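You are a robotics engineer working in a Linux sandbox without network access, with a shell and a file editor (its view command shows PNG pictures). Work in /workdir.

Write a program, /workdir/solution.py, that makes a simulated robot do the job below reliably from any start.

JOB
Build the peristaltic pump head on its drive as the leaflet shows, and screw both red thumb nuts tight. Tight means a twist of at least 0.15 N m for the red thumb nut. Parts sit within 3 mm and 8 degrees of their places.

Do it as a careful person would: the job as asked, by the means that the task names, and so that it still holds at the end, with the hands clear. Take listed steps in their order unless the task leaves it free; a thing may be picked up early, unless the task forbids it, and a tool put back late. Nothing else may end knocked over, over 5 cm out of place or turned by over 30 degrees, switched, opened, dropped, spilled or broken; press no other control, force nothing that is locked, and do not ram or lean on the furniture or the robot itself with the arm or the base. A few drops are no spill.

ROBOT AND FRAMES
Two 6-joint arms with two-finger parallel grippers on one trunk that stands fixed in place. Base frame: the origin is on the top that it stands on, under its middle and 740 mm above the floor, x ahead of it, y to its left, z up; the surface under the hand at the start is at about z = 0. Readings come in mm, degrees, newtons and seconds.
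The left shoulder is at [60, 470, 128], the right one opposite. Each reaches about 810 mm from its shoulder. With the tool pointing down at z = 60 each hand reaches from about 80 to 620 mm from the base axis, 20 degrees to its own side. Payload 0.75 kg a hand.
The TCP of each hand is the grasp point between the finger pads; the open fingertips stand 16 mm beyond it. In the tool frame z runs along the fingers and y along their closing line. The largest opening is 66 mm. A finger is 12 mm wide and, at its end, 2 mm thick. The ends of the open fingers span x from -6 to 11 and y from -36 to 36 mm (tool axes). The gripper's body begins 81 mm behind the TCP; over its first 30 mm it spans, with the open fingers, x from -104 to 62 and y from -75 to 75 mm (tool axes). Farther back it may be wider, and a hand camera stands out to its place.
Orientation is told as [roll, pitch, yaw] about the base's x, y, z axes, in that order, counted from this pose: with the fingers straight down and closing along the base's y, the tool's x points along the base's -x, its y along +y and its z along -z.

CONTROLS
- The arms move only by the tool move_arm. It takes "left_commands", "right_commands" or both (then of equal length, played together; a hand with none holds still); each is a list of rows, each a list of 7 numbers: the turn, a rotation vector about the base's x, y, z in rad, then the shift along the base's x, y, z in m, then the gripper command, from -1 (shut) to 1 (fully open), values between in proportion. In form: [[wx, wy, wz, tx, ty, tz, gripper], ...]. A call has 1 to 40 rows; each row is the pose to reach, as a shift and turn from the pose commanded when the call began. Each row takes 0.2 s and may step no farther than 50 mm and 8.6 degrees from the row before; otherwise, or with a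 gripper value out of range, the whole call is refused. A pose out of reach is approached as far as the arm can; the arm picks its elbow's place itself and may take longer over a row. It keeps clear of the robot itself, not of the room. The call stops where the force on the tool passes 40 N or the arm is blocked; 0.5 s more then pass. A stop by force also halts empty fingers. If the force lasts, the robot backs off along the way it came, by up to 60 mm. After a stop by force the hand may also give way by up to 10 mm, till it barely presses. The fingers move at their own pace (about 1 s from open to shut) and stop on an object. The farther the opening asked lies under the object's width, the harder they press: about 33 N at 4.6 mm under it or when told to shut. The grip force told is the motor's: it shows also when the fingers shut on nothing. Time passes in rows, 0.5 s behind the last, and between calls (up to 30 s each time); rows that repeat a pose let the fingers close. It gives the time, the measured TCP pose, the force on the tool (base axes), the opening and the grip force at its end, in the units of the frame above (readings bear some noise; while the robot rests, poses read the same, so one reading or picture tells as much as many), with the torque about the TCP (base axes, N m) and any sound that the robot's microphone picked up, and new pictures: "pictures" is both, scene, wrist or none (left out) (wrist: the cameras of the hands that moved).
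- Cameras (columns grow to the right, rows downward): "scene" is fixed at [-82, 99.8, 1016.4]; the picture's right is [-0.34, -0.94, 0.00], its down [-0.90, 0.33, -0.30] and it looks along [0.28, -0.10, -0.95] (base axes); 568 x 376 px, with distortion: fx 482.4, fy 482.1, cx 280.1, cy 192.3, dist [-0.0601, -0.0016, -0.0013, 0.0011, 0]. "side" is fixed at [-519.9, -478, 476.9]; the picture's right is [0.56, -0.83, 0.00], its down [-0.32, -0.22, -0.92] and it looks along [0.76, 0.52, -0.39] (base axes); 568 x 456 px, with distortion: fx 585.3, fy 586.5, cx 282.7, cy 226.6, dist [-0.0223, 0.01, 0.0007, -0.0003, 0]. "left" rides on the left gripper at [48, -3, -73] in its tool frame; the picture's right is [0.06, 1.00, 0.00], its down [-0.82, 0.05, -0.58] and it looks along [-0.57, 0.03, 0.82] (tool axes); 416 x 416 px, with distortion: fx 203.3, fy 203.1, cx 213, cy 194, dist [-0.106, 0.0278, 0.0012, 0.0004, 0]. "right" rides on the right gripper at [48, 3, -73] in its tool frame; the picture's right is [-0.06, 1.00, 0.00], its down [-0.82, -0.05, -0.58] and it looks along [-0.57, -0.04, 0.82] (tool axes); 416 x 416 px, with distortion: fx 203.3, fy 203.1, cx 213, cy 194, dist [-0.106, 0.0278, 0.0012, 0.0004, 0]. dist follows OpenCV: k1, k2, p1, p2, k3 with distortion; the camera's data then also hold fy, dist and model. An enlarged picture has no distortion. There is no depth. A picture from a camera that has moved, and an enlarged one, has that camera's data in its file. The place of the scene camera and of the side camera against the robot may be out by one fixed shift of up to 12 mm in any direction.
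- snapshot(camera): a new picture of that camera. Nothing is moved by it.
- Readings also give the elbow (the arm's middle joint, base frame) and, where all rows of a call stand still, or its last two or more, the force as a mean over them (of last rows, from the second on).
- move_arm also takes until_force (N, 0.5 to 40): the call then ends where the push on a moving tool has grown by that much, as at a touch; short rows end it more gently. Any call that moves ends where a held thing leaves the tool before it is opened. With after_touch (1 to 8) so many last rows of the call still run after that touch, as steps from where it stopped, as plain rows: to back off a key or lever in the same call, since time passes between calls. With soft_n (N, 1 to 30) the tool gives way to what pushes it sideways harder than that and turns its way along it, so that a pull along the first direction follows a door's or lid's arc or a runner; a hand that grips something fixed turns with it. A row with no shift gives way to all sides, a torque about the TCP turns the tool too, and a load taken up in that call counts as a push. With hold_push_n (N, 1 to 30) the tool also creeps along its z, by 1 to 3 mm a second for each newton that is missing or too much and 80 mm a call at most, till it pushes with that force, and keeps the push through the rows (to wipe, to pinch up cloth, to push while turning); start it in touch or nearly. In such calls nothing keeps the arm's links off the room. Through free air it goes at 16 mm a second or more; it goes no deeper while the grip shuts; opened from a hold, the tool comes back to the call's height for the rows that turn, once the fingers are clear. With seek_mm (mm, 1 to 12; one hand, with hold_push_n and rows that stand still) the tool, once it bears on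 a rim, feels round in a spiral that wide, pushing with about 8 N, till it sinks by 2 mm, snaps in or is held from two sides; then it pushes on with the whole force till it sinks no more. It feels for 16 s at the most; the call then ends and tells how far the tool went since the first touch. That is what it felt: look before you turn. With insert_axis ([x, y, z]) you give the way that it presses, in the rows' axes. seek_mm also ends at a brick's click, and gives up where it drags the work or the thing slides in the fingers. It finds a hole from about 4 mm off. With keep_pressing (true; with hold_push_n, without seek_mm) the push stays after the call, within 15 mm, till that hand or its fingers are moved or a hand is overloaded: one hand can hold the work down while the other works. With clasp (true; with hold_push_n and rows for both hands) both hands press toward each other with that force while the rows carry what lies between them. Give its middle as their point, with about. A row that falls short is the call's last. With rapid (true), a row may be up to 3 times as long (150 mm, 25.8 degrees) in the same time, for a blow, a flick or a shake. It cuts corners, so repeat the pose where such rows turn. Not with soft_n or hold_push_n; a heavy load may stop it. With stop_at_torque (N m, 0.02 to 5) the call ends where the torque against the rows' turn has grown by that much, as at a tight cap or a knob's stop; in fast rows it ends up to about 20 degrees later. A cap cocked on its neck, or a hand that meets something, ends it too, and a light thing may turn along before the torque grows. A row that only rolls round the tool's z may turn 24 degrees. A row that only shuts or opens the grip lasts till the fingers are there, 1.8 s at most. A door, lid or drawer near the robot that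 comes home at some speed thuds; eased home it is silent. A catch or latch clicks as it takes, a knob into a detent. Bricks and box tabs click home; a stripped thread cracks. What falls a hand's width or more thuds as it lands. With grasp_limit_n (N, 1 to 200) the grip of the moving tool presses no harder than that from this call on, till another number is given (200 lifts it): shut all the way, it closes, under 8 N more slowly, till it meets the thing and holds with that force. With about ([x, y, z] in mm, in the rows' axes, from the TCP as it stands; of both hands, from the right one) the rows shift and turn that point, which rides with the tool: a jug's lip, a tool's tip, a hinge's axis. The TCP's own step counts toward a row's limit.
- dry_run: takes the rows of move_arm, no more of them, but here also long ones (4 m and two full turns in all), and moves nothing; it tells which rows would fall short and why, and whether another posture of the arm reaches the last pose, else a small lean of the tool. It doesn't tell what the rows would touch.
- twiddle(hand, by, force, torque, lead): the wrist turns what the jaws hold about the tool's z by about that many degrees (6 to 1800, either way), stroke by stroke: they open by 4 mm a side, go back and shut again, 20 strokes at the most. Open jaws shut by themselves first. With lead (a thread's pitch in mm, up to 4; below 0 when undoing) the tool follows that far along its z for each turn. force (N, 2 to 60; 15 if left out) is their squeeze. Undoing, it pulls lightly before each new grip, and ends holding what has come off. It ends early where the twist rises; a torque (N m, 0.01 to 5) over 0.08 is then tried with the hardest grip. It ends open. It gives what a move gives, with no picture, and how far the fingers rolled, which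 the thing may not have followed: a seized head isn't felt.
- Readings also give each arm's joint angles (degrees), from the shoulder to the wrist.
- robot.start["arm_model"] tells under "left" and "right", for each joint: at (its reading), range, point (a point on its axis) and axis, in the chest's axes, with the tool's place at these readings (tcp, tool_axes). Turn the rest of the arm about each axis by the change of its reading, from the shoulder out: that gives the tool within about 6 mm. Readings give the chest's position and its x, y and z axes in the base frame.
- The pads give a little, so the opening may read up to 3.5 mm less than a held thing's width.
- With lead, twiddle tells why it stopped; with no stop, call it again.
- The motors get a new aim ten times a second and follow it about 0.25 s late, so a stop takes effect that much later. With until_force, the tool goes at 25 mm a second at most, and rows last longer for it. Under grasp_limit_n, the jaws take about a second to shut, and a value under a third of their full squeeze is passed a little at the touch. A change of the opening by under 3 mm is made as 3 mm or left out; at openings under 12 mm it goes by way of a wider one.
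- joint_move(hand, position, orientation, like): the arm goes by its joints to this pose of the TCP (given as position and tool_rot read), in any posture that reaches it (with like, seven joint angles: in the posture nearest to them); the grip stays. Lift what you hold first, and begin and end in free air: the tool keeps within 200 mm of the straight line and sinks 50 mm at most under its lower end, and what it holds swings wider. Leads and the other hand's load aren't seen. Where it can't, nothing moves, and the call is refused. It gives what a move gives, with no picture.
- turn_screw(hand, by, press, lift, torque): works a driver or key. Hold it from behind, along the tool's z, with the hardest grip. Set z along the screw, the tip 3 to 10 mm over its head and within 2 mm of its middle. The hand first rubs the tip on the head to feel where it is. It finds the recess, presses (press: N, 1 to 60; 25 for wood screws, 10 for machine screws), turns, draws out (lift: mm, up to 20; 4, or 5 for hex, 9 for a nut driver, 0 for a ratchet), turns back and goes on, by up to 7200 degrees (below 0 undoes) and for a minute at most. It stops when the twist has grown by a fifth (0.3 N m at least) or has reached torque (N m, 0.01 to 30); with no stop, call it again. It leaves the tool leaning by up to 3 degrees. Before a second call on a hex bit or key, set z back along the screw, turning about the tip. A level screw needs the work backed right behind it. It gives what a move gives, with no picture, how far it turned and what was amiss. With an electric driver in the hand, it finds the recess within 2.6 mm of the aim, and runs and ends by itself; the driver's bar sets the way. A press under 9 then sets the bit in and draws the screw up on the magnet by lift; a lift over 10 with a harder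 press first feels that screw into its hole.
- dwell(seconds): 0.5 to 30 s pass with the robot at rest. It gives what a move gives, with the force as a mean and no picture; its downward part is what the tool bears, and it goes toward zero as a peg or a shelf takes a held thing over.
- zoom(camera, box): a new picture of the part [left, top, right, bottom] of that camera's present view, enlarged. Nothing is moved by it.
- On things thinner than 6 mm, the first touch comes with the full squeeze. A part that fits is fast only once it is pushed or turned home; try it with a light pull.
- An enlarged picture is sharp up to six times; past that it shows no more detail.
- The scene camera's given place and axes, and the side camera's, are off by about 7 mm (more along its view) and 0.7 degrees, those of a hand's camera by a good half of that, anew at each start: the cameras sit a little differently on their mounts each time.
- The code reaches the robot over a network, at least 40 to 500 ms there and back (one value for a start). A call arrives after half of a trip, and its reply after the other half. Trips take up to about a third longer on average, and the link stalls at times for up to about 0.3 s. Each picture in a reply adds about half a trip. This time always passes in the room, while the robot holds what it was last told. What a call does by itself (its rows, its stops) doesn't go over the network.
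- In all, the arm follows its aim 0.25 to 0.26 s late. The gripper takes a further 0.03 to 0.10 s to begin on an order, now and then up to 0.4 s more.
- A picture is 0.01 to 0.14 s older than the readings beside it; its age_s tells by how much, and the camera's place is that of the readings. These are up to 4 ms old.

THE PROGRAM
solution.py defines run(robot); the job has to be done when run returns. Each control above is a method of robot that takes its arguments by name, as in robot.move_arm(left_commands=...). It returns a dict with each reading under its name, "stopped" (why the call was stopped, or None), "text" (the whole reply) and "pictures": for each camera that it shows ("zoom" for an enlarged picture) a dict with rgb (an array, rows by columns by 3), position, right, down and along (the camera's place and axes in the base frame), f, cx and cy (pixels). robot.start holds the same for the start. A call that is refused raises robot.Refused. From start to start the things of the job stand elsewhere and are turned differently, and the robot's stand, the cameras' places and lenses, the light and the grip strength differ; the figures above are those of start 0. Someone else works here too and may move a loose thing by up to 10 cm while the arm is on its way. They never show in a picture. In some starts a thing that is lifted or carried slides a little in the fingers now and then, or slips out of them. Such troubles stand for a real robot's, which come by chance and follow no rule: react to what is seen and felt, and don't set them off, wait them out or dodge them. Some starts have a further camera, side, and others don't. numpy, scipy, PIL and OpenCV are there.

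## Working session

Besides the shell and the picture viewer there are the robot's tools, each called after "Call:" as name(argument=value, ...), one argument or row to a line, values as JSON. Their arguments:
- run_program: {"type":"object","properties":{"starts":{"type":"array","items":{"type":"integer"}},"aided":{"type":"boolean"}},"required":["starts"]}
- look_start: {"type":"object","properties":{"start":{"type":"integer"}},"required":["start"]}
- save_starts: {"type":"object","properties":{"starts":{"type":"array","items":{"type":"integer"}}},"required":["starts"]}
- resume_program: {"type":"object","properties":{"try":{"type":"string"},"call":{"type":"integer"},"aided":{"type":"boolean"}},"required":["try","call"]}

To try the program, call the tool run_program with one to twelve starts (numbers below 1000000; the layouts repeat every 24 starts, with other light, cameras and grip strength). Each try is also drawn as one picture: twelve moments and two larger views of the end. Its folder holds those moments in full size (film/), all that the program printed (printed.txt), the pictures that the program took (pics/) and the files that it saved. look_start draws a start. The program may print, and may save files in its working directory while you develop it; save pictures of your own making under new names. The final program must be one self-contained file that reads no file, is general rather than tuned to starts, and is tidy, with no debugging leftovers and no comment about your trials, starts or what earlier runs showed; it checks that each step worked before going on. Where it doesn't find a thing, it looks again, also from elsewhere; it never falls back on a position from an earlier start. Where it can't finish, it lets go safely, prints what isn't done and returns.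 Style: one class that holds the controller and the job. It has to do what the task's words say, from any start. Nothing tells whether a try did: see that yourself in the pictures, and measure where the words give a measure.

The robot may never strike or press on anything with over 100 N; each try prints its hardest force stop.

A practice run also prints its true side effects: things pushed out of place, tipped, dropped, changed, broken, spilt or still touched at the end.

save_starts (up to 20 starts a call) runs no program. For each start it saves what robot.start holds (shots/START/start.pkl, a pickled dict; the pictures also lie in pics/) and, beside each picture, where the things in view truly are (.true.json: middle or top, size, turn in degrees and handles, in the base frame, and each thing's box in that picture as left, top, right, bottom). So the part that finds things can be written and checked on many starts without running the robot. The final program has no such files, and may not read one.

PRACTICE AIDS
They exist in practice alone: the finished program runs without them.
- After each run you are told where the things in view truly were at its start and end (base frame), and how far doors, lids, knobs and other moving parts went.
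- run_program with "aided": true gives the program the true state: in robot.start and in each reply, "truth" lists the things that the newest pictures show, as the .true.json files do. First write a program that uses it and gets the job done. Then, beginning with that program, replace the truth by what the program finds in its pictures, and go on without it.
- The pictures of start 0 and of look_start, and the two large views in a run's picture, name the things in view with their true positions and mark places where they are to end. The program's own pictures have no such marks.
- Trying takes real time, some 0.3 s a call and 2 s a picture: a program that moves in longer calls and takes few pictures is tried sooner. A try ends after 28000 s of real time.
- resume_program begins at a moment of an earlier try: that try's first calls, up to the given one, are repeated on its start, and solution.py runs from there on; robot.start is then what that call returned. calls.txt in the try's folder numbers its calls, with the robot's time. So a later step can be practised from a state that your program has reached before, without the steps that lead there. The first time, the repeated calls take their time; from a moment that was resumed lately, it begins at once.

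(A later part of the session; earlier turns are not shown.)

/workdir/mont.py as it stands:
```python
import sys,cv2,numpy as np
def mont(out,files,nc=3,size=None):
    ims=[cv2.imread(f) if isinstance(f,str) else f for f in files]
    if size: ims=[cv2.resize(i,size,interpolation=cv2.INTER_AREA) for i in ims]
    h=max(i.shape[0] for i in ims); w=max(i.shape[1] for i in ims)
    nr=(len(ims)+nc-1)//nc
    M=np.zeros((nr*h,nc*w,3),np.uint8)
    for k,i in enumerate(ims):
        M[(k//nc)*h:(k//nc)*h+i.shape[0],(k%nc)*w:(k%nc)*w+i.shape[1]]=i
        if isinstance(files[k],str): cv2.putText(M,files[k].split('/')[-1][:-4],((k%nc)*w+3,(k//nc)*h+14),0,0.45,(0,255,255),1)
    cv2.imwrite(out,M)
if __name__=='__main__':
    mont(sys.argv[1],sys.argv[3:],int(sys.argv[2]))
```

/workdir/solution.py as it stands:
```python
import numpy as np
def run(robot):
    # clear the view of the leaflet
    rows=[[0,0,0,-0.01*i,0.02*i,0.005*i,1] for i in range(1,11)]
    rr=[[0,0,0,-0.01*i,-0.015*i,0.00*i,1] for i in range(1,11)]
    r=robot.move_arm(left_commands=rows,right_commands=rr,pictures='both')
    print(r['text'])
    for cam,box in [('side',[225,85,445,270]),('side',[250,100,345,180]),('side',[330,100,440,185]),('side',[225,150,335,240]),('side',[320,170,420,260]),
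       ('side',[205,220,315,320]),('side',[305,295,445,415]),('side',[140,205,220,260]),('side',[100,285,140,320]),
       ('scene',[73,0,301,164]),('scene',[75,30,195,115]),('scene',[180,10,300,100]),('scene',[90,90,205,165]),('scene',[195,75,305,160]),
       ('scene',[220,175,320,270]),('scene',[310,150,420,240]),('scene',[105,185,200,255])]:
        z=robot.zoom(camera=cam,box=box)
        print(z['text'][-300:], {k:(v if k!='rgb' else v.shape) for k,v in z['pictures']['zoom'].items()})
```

View /workdir/pics/a.png

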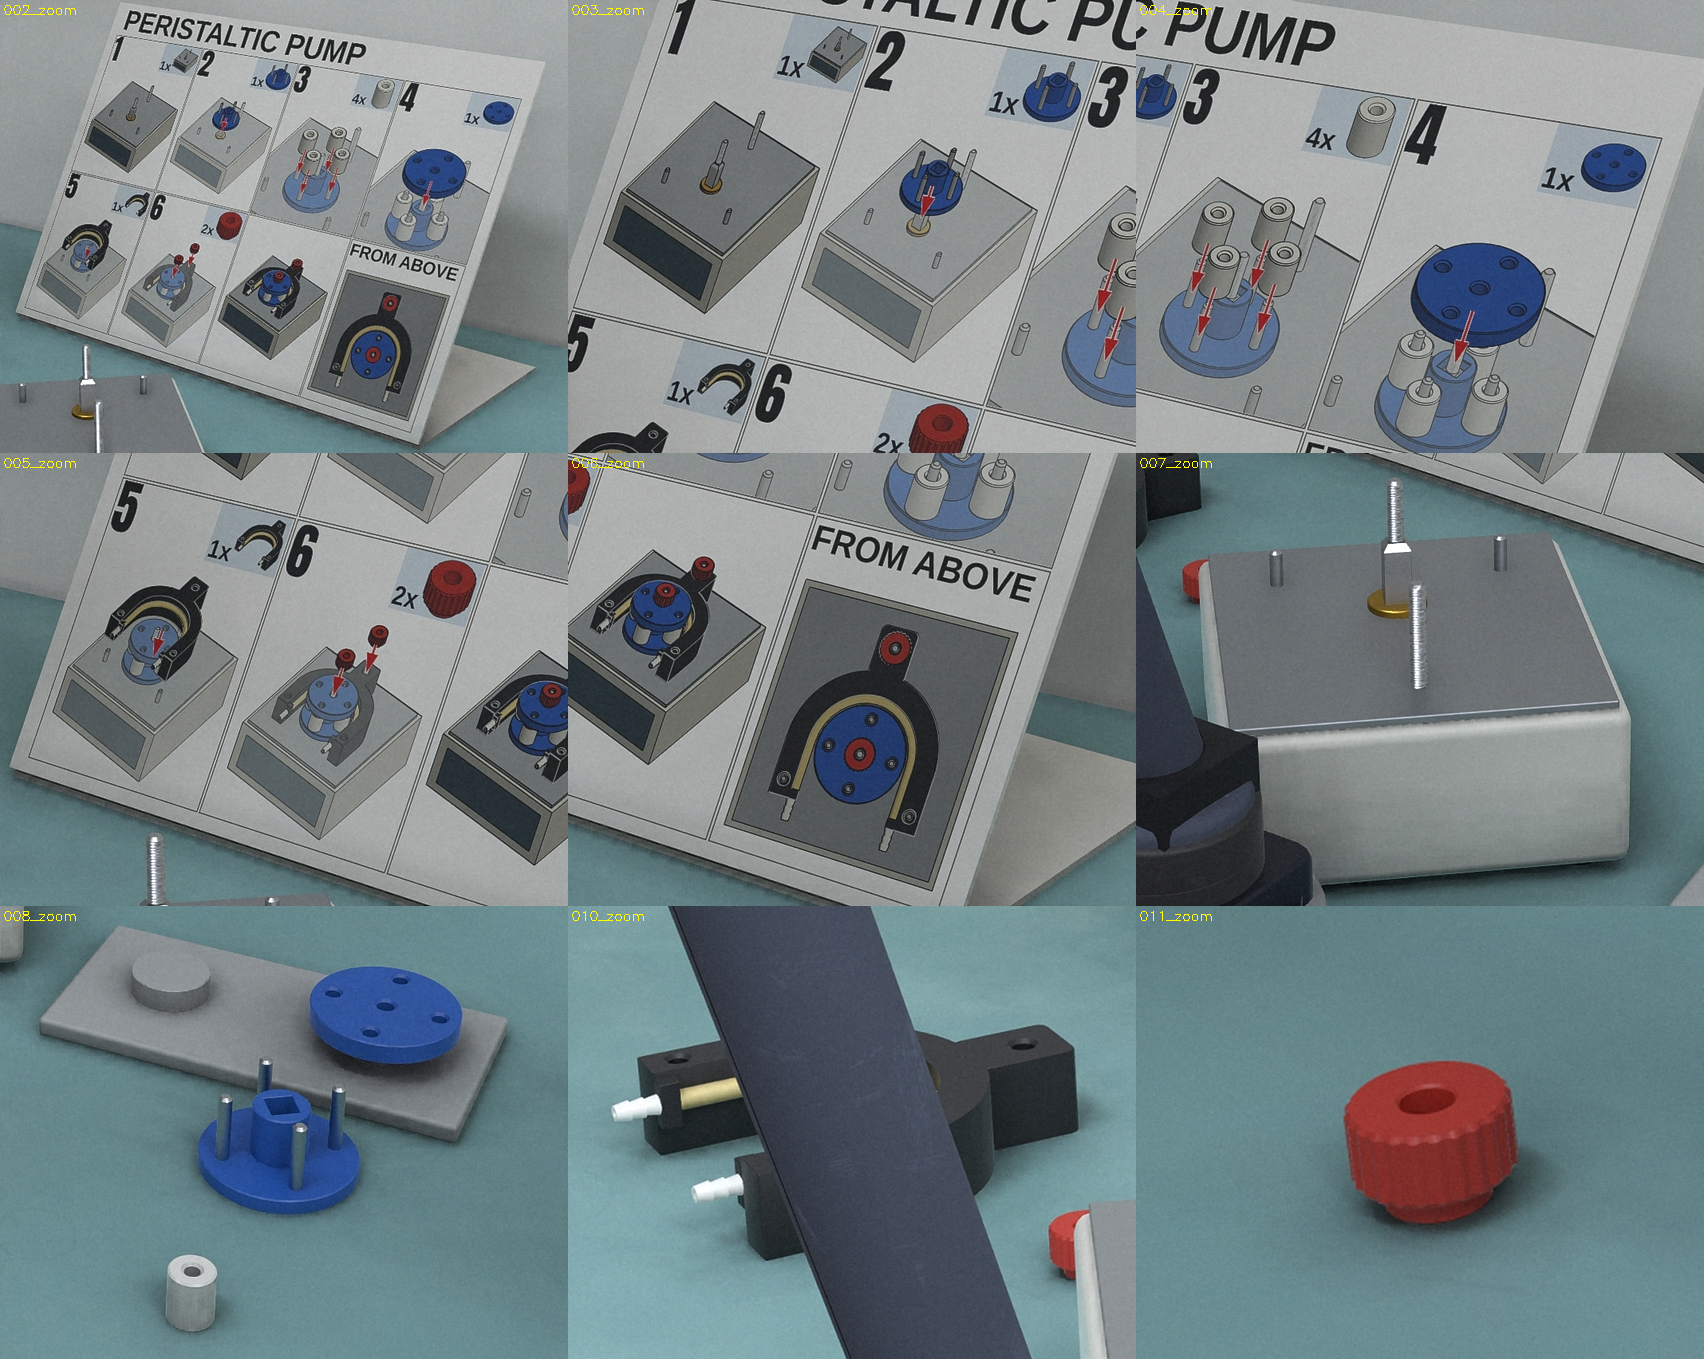

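View /workdir/pics/b.png

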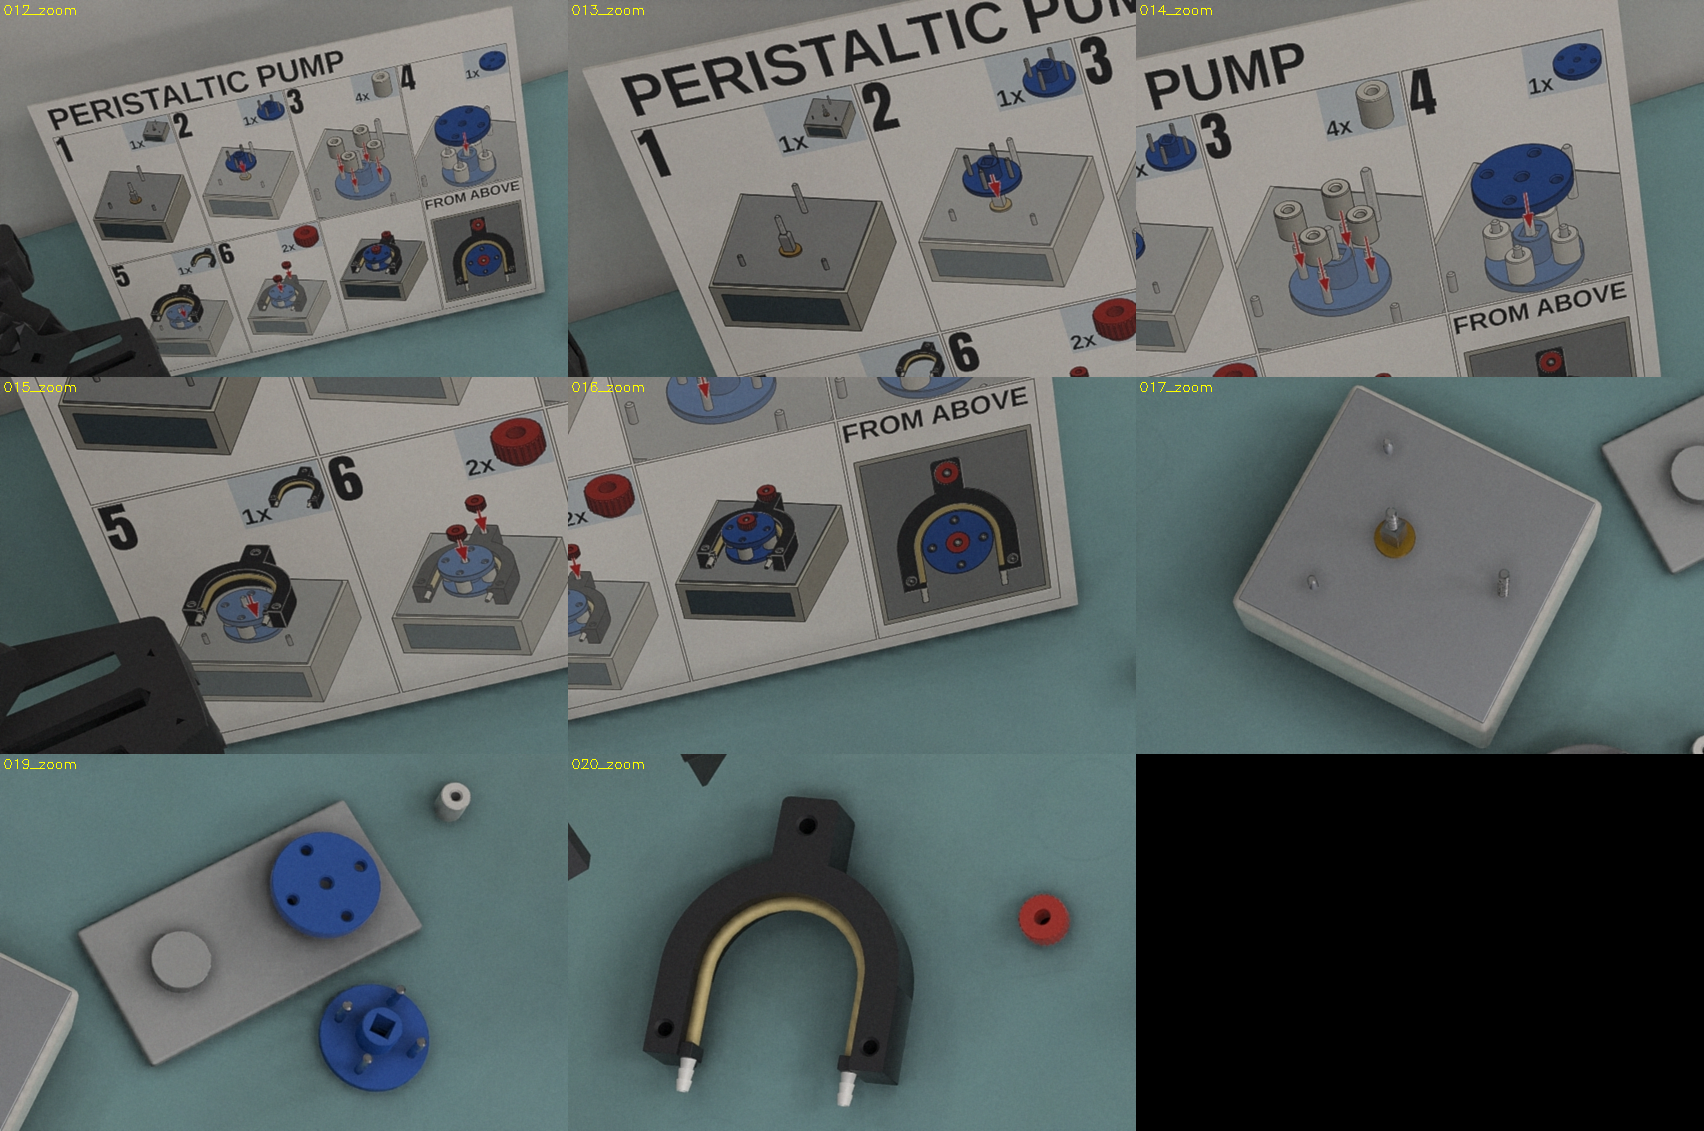

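```bash
cd /workdir; python3 - <<'E'
import json,pickle,glob,numpy as np
for s in list(range(0,26))+[26,27]:
    d=pickle.load(open(f'shots/{s}/start.pkl','rb'))
    T={}
    seen=set()
    for f in glob.glob(f'shots/{s}/pics/*.true.json'):
        for t in json.load(open(f))['things']:
            k=(t['name'],tuple(t['centre']))
            if k in seen: continue
            seen.add(k); T.setdefault(t['name'],[]).append(t)
    o=f"{s:2d} "
    for n,a in [('pump drive','D'),('rotor','R'),('rotor plate','P'),('tube cassette','C'),('red thumb nut','N'),('roller','r'),('pump head leaflet','L')]:
        o+=a+':'+' '.join(f"({t['centre'][0]:.0f},{t['centre'][1]:.0f}"+(f",{t['yaw']:.0f}°)" if a in 'DRPCL' else ')') for t in T.get(n,[]))+' '
    print(o, [k for k in T if k not in ('pump drive','rotor','rotor plate','tube cassette','red thumb nut','roller','pump head leaflet','rotor rest')])
    p=d['pictures']
    print('    scene',p['scene']['position'],round(p['scene']['f']),'side' in p, 'L',d['left_position'],d['left_tool_rot'],'R',d['right_position'],d['chest position'], d['arm_model']['left']['point'][0], p['left']['f'], p['left']['rgb'].shape)
E
```

```text
 0 D:(170,34,133°) R:(100,-216,-48°) P:(183,-220,-82°) C:(273,300,-115°) N:(10,186) (252,199) r:(9,-228) (322,-139) (207,-308) (26,-78) L:(491,84,-96°)  []
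    scene [ -82.    99.8 1016.4] 482 True L [342.1, 95.1, 240.3] [0.6, 0.4, -0.1] R [291.3, -201.9, 289.6] [0.1, 0.1, 128.1] [60.0, 470.0, -48.0] 203.3 (416, 416, 3)
 1 D:(247,-5,26°) R:(215,-365,-124°) P:(202,-268,-90°) C:(259,295,41°) N:(181,175) (28,210) r:(90,-323) (283,-145) (116,-174) (94,42) L:(505,72,-90°)  []
    scene [ -89.7 -258.  1007.1] 460 True L [337.6, 107.7, 240.3] [0.5, 0.5, -0.1] R [347.1, -233.9, 242.0] [0.1, 0.0, 128.0] [60.0, 470.0, -48.0] 203.3 (416, 416, 3)
 2 D:(149,-66,94°) R:(2,128,111°) P:(236,230,93°) C:(30,-284,116°) N:(319,-154) (210,-340) r:(280,-106) (127,71) (86,260) (198,354) L:  []
    scene [ 457.8   32.  1007.8] 459 True L [386.4, 317.7, 272.2] [0.3, 0.5, 0.0] R [289.5, -15.1, 238.1] [-0.0, -0.0, 127.7] [60.0, 470.0, -48.0] 203.3 (416, 416, 3)
 3 D:(190,-8,-91°) R:(-39,-278,-98°) P:(204,-237,-105°) C:(147,216,133°) N:(78,-2) (-54,141) r:(-82,-62) (119,-237) (16,-77) (98,-279) L:  []
    scene [-312.7 -487.4  945.4] 406 True L [396.1, 470.4, 204.9] [-0.2, 0.5, -0.1] R [332.0, -501.3, 331.3] [0.1, -0.1, 127.9] [60.0, 470.0, -48.0] 203.3 (416, 416, 3)
 4 D:(276,93,1°) R:(122,-23,-95°) P:(285,-185,-69°) C:(53,228,22°) N:(158,194) (153,-18) r:(65,-89) (74,-284) (48,-230) (216,-317) L:(476,-40,-89°)  []
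    scene [-253.3 -577.7  685.4] 413 True L [349.3, 60.5, 239.6] [0.7, 0.5, -0.1] R [278.5, -219.4, 309.5] [-0.0, 0.0, 128.0] [60.0, 470.0, -48.0] 203.3 (416, 416, 3)
 5 D:(196,77,177°) R:(1,-192,23°) P:(287,-247,-85°) C:(134,273,16°) N:(-2,337) (6,142) r:(-20,192) (71,173) (188,-277) (268,-55) L:(497,19,-92°)  []
    scene [ -81.   -94.9 1004.3] 436 True L [300.5, 292.1, 317.0] [0.2, 0.2, 0.0] R [350.5, -54.1, 239.1] [-0.1, -0.2, 128.1] [60.0, 470.0, -48.0] 203.3 (416, 416, 3)
 6 D:(267,118,-4°) R:(15,-217,-6°) P:(163,-254,-93°) C:(133,308,73°) N:(20,308) (53,166) r:(119,-15) (112,145) (239,-95) (284,-31) L:(464,8,-90°)  []
    scene [  2.3  20.1 997.1] 433 True L [275.1, 223.5, 320.1] [0.4, 0.3, -0.1] R [289.7, -11.9, 239.5] [0.0, -0.1, 127.9] [60.0, 470.0, -48.0] 203.3 (416, 416, 3)
 7 D:(194,60,-90°) R:(36,-147,-16°) P:(200,-210,-88°) C:(164,275,-136°) N:(53,310) (126,-85) r:(131,-48) (117,-291) (285,-80) (253,-290) L:(442,-37,-89°)  []
    scene [-174.1  -39.6  983.6] 469 True L [289.7, 16.4, 238.9] [0.7, 0.4, 0.0] R [294.9, -297.2, 347.9] [-0.0, 0.0, 128.0] [60.0, 470.0, -48.0] 203.3 (416, 416, 3)
 8 D:(225,49,-9°) R:(129,-98,28°) P:(183,-194,-84°) C:(105,238,-174°) N:(20,141) (191,229) r:(38,-108) (326,-281) (97,-318) (278,-243) L:(425,42,-90°)  []
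    scene [ -86.3 -160.3  986.5] 482 True L [289.9, 19.1, 239.7] [0.7, 0.3, -0.1] R [392.8, -362.6, 242.5] [-0.1, -0.0, 128.0] [60.0, 470.0, -48.0] 203.3 (416, 416, 3)
 9 D:(214,60,124°) R:(190,-161,-4°) P:(274,-227,-84°) C:(120,270,-82°) N:(231,291) (-9,160) r:(92,-249) (238,-331) (85,-179) (131,-122) L:(453,100,-85°)  []
    scene [-108.4 -252.2  949.2] 402 True L [344.6, 83.7, 239.6] [0.7, 0.5, -0.1] R [351.8, -226.9, 241.9] [-0.1, -0.1, 128.1] [60.0, 470.0, -48.0] 203.3 (416, 416, 3)
10 D:(223,10,-103°) R:(251,-346,170°) P:(173,-223,-90°) C:(100,218,87°) N:(250,193) (6,125) r:(286,-349) (35,-267) (115,-325) (4,-105) L:  []
    scene [-554.3 -533.   653. ] 482 True L [396.9, 470.1, 268.9] [0.1, 0.5, -0.2] R [366.2, -386.1, 273.1] [0.1, -0.2, 127.7] [60.0, 470.0, -48.0] 203.3 (416, 416, 3)
11 D:(190,75,0°) R:(-17,-157,179°) P:(253,-218,-103°) C:(99,281,-172°) N:(188,189) (297,315) r:(108,-148) (130,-55) (298,-324) (2,-253) L:(463,137,-89°)  []
    scene [-388.  -695.5  495.5] 479 True L [283.6, 62.6, 284.2] [0.7, 0.4, 0.0] R [336.5, -248.4, 242.1] [-0.1, -0.0, 128.0] [60.0, 470.0, -48.0] 203.3 (416, 416, 3)
12 D:(192,-48,-10°) R:(107,-285,-17°) P:(253,-352,-79°) C:(265,205,-124°) N:(153,345) (115,236) r:(23,-116) (119,117) (42,-183) (177,-162) L:(497,-65,-93°)  []
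    scene [  -9.   -46.5 1049.1] 451 True L [331.5, 123.9, 240.6] [0.6, 0.5, -0.1] R [343.1, -239.3, 241.9] [0.0, -0.0, 128.0] [60.0, 470.0, -48.0] 203.3 (416, 416, 3)
13 D:(266,106,16°) R:(162,-317,9°) P:(90,-171,-91°) C:(217,313,75°) N:(116,199) (90,97) r:(82,-314) (100,135) (190,-115) (206,-26) L:(500,74,-86°)  []
    scene [-152.3   -4.5 1085.6] 459 True L [305.7, 286.5, 308.8] [0.4, 0.3, 0.0] R [395.8, -470.3, 204.8] [-0.1, -0.0, 127.8] [60.0, 470.0, -48.0] 203.3 (416, 416, 3)
14 D:(194,60,-90°) R:(260,-138,-25°) P:(211,-242,-91°) C:(130,260,79°) N:(33,98) (134,-80) r:(228,-65) (69,-196) (138,-262) (48,-284) L:  []
    scene [ -98.1  361.1 1066.3] 456 True L [396.0, 469.4, 205.2] [0.0, 0.4, 0.1] R [285.6, -362.9, 362.9] [-0.1, -0.1, 128.0] [60.0, 470.0, -48.0] 203.3 (416, 416, 3)
15 D:(243,-23,53°) R:(29,-204,98°) P:(213,-301,-99°) C:(232,277,48°) N:(42,130) (293,156) r:(314,-160) (1,-291) (112,-295) (75,-12) L:(502,52,-87°)  []
    scene [ -68.6 -520.9  916.5] 433 True L [395.6, 469.7, 204.5] [0.1, 0.6, 0.0] R [275.4, -315.0, 356.0] [0.1, -0.3, 128.0] [60.0, 470.0, -48.0] 203.3 (416, 416, 3)
16 D:(235,24,-179°) R:(51,-260,-49°) P:(218,-225,-109°) C:(194,219,151°) N:(294,396) (29,220) r:(1,-138) (6,162) (120,22) (58,-95) L:(443,-10,-90°)  []
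    scene [ -84.9  239.4 1038.4] 462 True L [403.8, 289.1, 241.7] [0.2, 0.6, 0.0] R [290.0, -10.7, 240.0] [-0.2, -0.2, 128.2] [60.0, 470.0, -48.0] 203.3 (416, 416, 3)
17 D:(234,60,88°) R:(24,-229,144°) P:(177,-230,-83°) C:(102,230,95°) N:(254,240) (212,305) r:(250,-73) (35,-306) (73,87) (120,-39) L:(441,24,-93°)  []
    scene [ -98.4   69.8 1018.3] 428 True L [352.3, 44.6, 241.6] [0.3, 0.2, -0.1] R [308.2, -175.6, 293.8] [-0.0, 0.1, 128.1] [60.0, 470.0, -48.0] 203.3 (416, 416, 3)
18 D:(267,123,-4°) R:(289,-95,-134°) P:(191,-127,-76°) C:(60,171,9°) N:(18,277) (248,327) r:(156,58) (95,-241) (64,-120) (82,-172) L:(459,65,-89°)  []
    scene [-54.7 113.6 998.2] 482 True L [333.5, 119.6, 240.8] [0.5, 0.4, -0.1] R [329.5, -130.1, 240.4] [-0.1, -0.1, 128.0] [60.0, 470.0, -48.0] 203.3 (416, 416, 3)
19 D:(147,50,-86°) R:(12,-282,24°) P:(98,-215,-94°) C:(181,297,-72°) N:(207,187) (-18,127) r:(-61,-57) (268,58) (247,-62) (28,100) L:(430,112,-80°)  []
    scene [-102.1   30.3  991.3] 482 True L [307.6, 284.4, 314.2] [0.4, 0.3, -0.1] R [282.7, -65.4, 276.7] [0.2, -0.1, 127.7] [60.0, 470.0, -48.0] 203.3 (416, 416, 3)
20 D:(268,38,-175°) R:(32,-186,127°) P:(311,-203,-80°) C:(277,236,-90°) N:(73,-2) (168,156) r:(148,-313) (82,-286) (121,-27) (209,-278) L:(491,80,-86°)  []
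    scene [-147.9  289.  1083.2] 482 True L [396.7, 470.2, 238.2] [-0.1, 0.5, 0.0] R [369.3, -437.4, 242.3] [-0.1, 0.1, 127.9] [60.0, 470.0, -48.0] 203.3 (416, 416, 3)
21 D:(231,56,164°) R:(34,-171,-23°) P:(284,-227,-102°) C:(207,295,61°) N:(96,225) (-9,242) r:(115,-16) (113,74) (13,-233) (149,-89) L:(487,-3,-87°)  []
    scene [ 122.  -273.2  965. ] 482 True L [300.8, 187.7, 295.8] [0.3, 0.4, 0.0] R [279.7, -75.0, 281.0] [-0.0, 0.1, 128.0] [60.0, 470.0, -48.0] 203.3 (416, 416, 3)
22 D:(149,96,-170°) R:(58,-312,-8°) P:(260,-217,-84°) C:(240,284,-104°) N:(294,115) (112,-62) r:(122,222) (164,-73) (65,-293) (300,19) L:(436,51,-87°)  []
    scene [-67.9 -14.5 994.5] 482 True L [331.3, 125.6, 241.1] [0.5, 0.4, 0.0] R [332.8, -121.5, 264.6] [0.1, -0.2, 128.1] [60.0, 470.0, -48.0] 203.3 (416, 416, 3)
23 D:(216,-50,-122°) R:(61,-330,57°) P:(208,-302,-89°) C:(266,155,80°) N:(77,148) (107,355) r:(65,69) (72,-170) (69,-310) (280,-437) L:(478,-82,-86°)  []
    scene [ 416.  -844.6  552.7] 396 True L [395.5, 469.7, 204.7] [0.1, 0.6, -0.2] R [247.5, -338.1, 352.5] [0.1, -0.0, 128.2] [60.0, 470.0, -48.0] 203.3 (416, 416, 3)
24 D:(170,34,133°) R:(100,-216,-48°) P:(183,-220,-82°) C:(273,300,-115°) N:(10,186) (252,199) r:(9,-228) (322,-139) (207,-308) (26,-78) L:(491,84,-96°)  []
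    scene [-396.4 -469.9  668.2] 458 True L [351.6, 48.7, 239.1] [0.7, 0.4, -0.1] R [351.3, -226.8, 241.9] [0.0, 0.1, 127.9] [60.0, 470.0, -48.0] 203.3 (416, 416, 3)
25 D:(247,-5,26°) R:(215,-365,-124°) P:(202,-268,-90°) C:(259,295,41°) N:(181,175) (28,210) r:(90,-323) (283,-145) (116,-174) (94,42) L:(505,72,-90°)  []
    scene [ -98.5  -80.  1037.7] 482 True L [351.1, 49.8, 240.0] [0.6, 0.5, -0.1] R [371.7, -242.6, 241.6] [0.2, -0.0, 128.1] [60.0, 470.0, -48.0] 203.3 (416, 416, 3)
26 D:(149,-66,94°) R:(2,128,111°) P:(236,229,93°) C:(30,-284,116°) N:(318,-155) (210,-340) r:(280,-106) (127,70) (86,260) (198,353) L:  []
    scene [ 358.5 -108.5 1026.8] 443 True L [311.1, 280.8, 310.8] [0.4, 0.4, 0.1] R [351.4, -45.9, 238.5] [0.0, -0.2, 128.2] [60.0, 470.0, -48.0] 203.3 (416, 416, 3)
27 D:(190,-8,-91°) R:(-39,-278,-98°) P:(204,-237,-105°) C:(147,216,133°) N:(78,-2) (-54,141) r:(-82,-62) (119,-237) (16,-77) (98,-279) L:(451,-56,-86°)  []
    scene [-162.5  273.  1061.4] 453 True L [396.6, 470.1, 259.5] [0.0, 0.5, -0.1] R [327.0, -381.8, 264.3] [-0.0, -0.1, 127.9] [60.0, 470.0, -48.0] 203.3 (416, 416, 3)
```

View /workdir/pics/sc1.png

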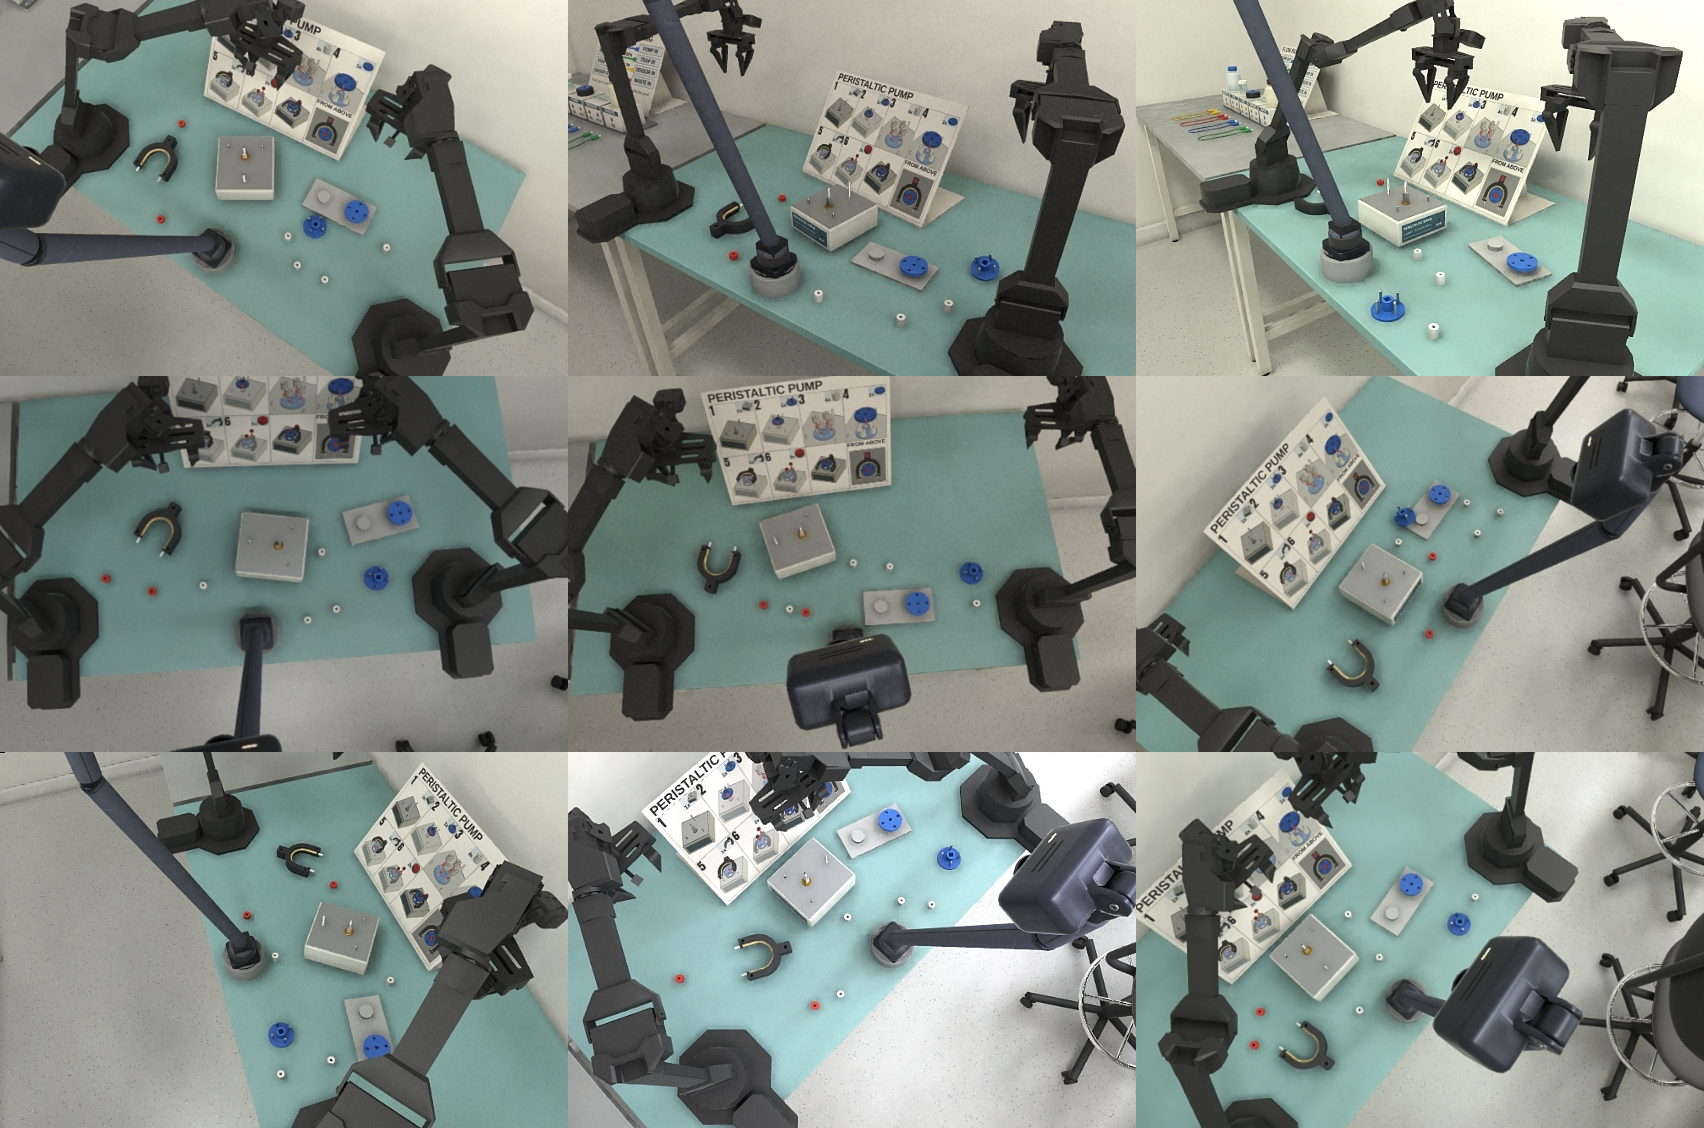

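```bash
cd /workdir
cat > devlib.py <<'E'
import numpy as np, pickle, time
from scipy.spatial.transform import Rotation as Rot
R0=np.diag([-1.,1.,-1.])
def rot_of(rpy): return Rot.from_euler('xyz',rpy,degrees=True).as_matrix()@R0
class Dev:
    def __init__(s,robot):
        s.r=robot; s.last=robot.start; s.log=[]; s.grip={'left':1.,'right':1.}
        s.truth=robot.start.get('truth'); s.rec('start',robot.start)
    def rec(s,tag,r,**k):
        s.log.append(dict(tag=tag,r=r,**k))
        if 'left_position' in r: s.last=r
        return r
    def save(s): pickle.dump(s.log,open('log.pkl','wb'))
    def pose(s,h): return np.array(s.last[h+'_position']),rot_of(s.last[h+'_tool_rot'])
    def rel(s,h,d,w=(0,0,0),step=40,hold=0,g=None,tag='move',**k):
        d=np.array(d,float);w=np.array(w,float)
        if g is not None: s.grip[h]=g
        n=int(max(1,np.ceil(np.linalg.norm(d)/step),np.ceil(np.degrees(np.linalg.norm(w))/8)))
        rows=[list(w*i/n)+list(d*i/n/1000)+[s.grip[h]] for i in range(1,n+1)]
        rows+= [rows[-1]]*hold
        return s.rec(tag,s.r.move_arm(**{h+'_commands':rows},**k),hand=h,d=d,w=w)
    def go(s,h,p,rpy,**k):
        p0,Rm=s.pose(h)
        R=rot_of(rpy) if np.ndim(rpy)==1 else rpy
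        return s.rel(h,np.array(p)-p0,Rot.from_matrix(R@Rm.T).as_rotvec(),**k)
    def zoom(s,cam,c,k,tag='zoom'):
        W=416/k/2
        x=min(max(c[0],W),416-W);y=min(max(c[1],W),416-W)
        return s.rec(tag,s.r.zoom(camera=cam,box=[x-W,y-W,x+W,y+W]),hand=cam,at=s.last)
    def snap(s,cam,tag='snap'):
        return s.rec(tag,s.r.snapshot(camera=cam),hand=cam,at=s.last)
E
cat > exp.py <<'E'
def run(robot):
    D=Dev(robot)
    print(robot.start.keys()); print(robot.start['truth'])
    t0=time.time()
    D.go('left',[250,330,290],[0,0,0])
    D.go('right',[200,-60,230],[0,0,0])
    # friction steps
    for ax in range(3):
        for sg,n in ((1,8),(-1,14),(1,12)):
            for i in range(n):
                d=np.zeros(3);d[ax]=sg*1.0
                r=D.rel('right',d,tag='fric')
    print('time',time.time()-t0)
    for yaw in (0,45,90,135,-45):
        R=rot_of([0,0,yaw])
        c=np.array([175,35,65.])
        p=c+np.array([0,0,115])+R[:,0]*62
        r=D.go('right',p,[0,0,yaw]); r=D.go('right',p,[0,0,yaw],pictures='wrist',tag='view')
        print(yaw,r['right_position'],r['right_tool_rot'],r['stopped'])
        D.zoom('right',(213,194),2.0)
        D.zoom('right',(213,194),3.2)
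    print('time',time.time()-t0)
    print(r['text']); print(D.log[-1]['r'].keys(), D.log[-1]['r']['text'])
    D.save()
E
cat devlib.py exp.py > solution.py
```

```text
(no output)
```

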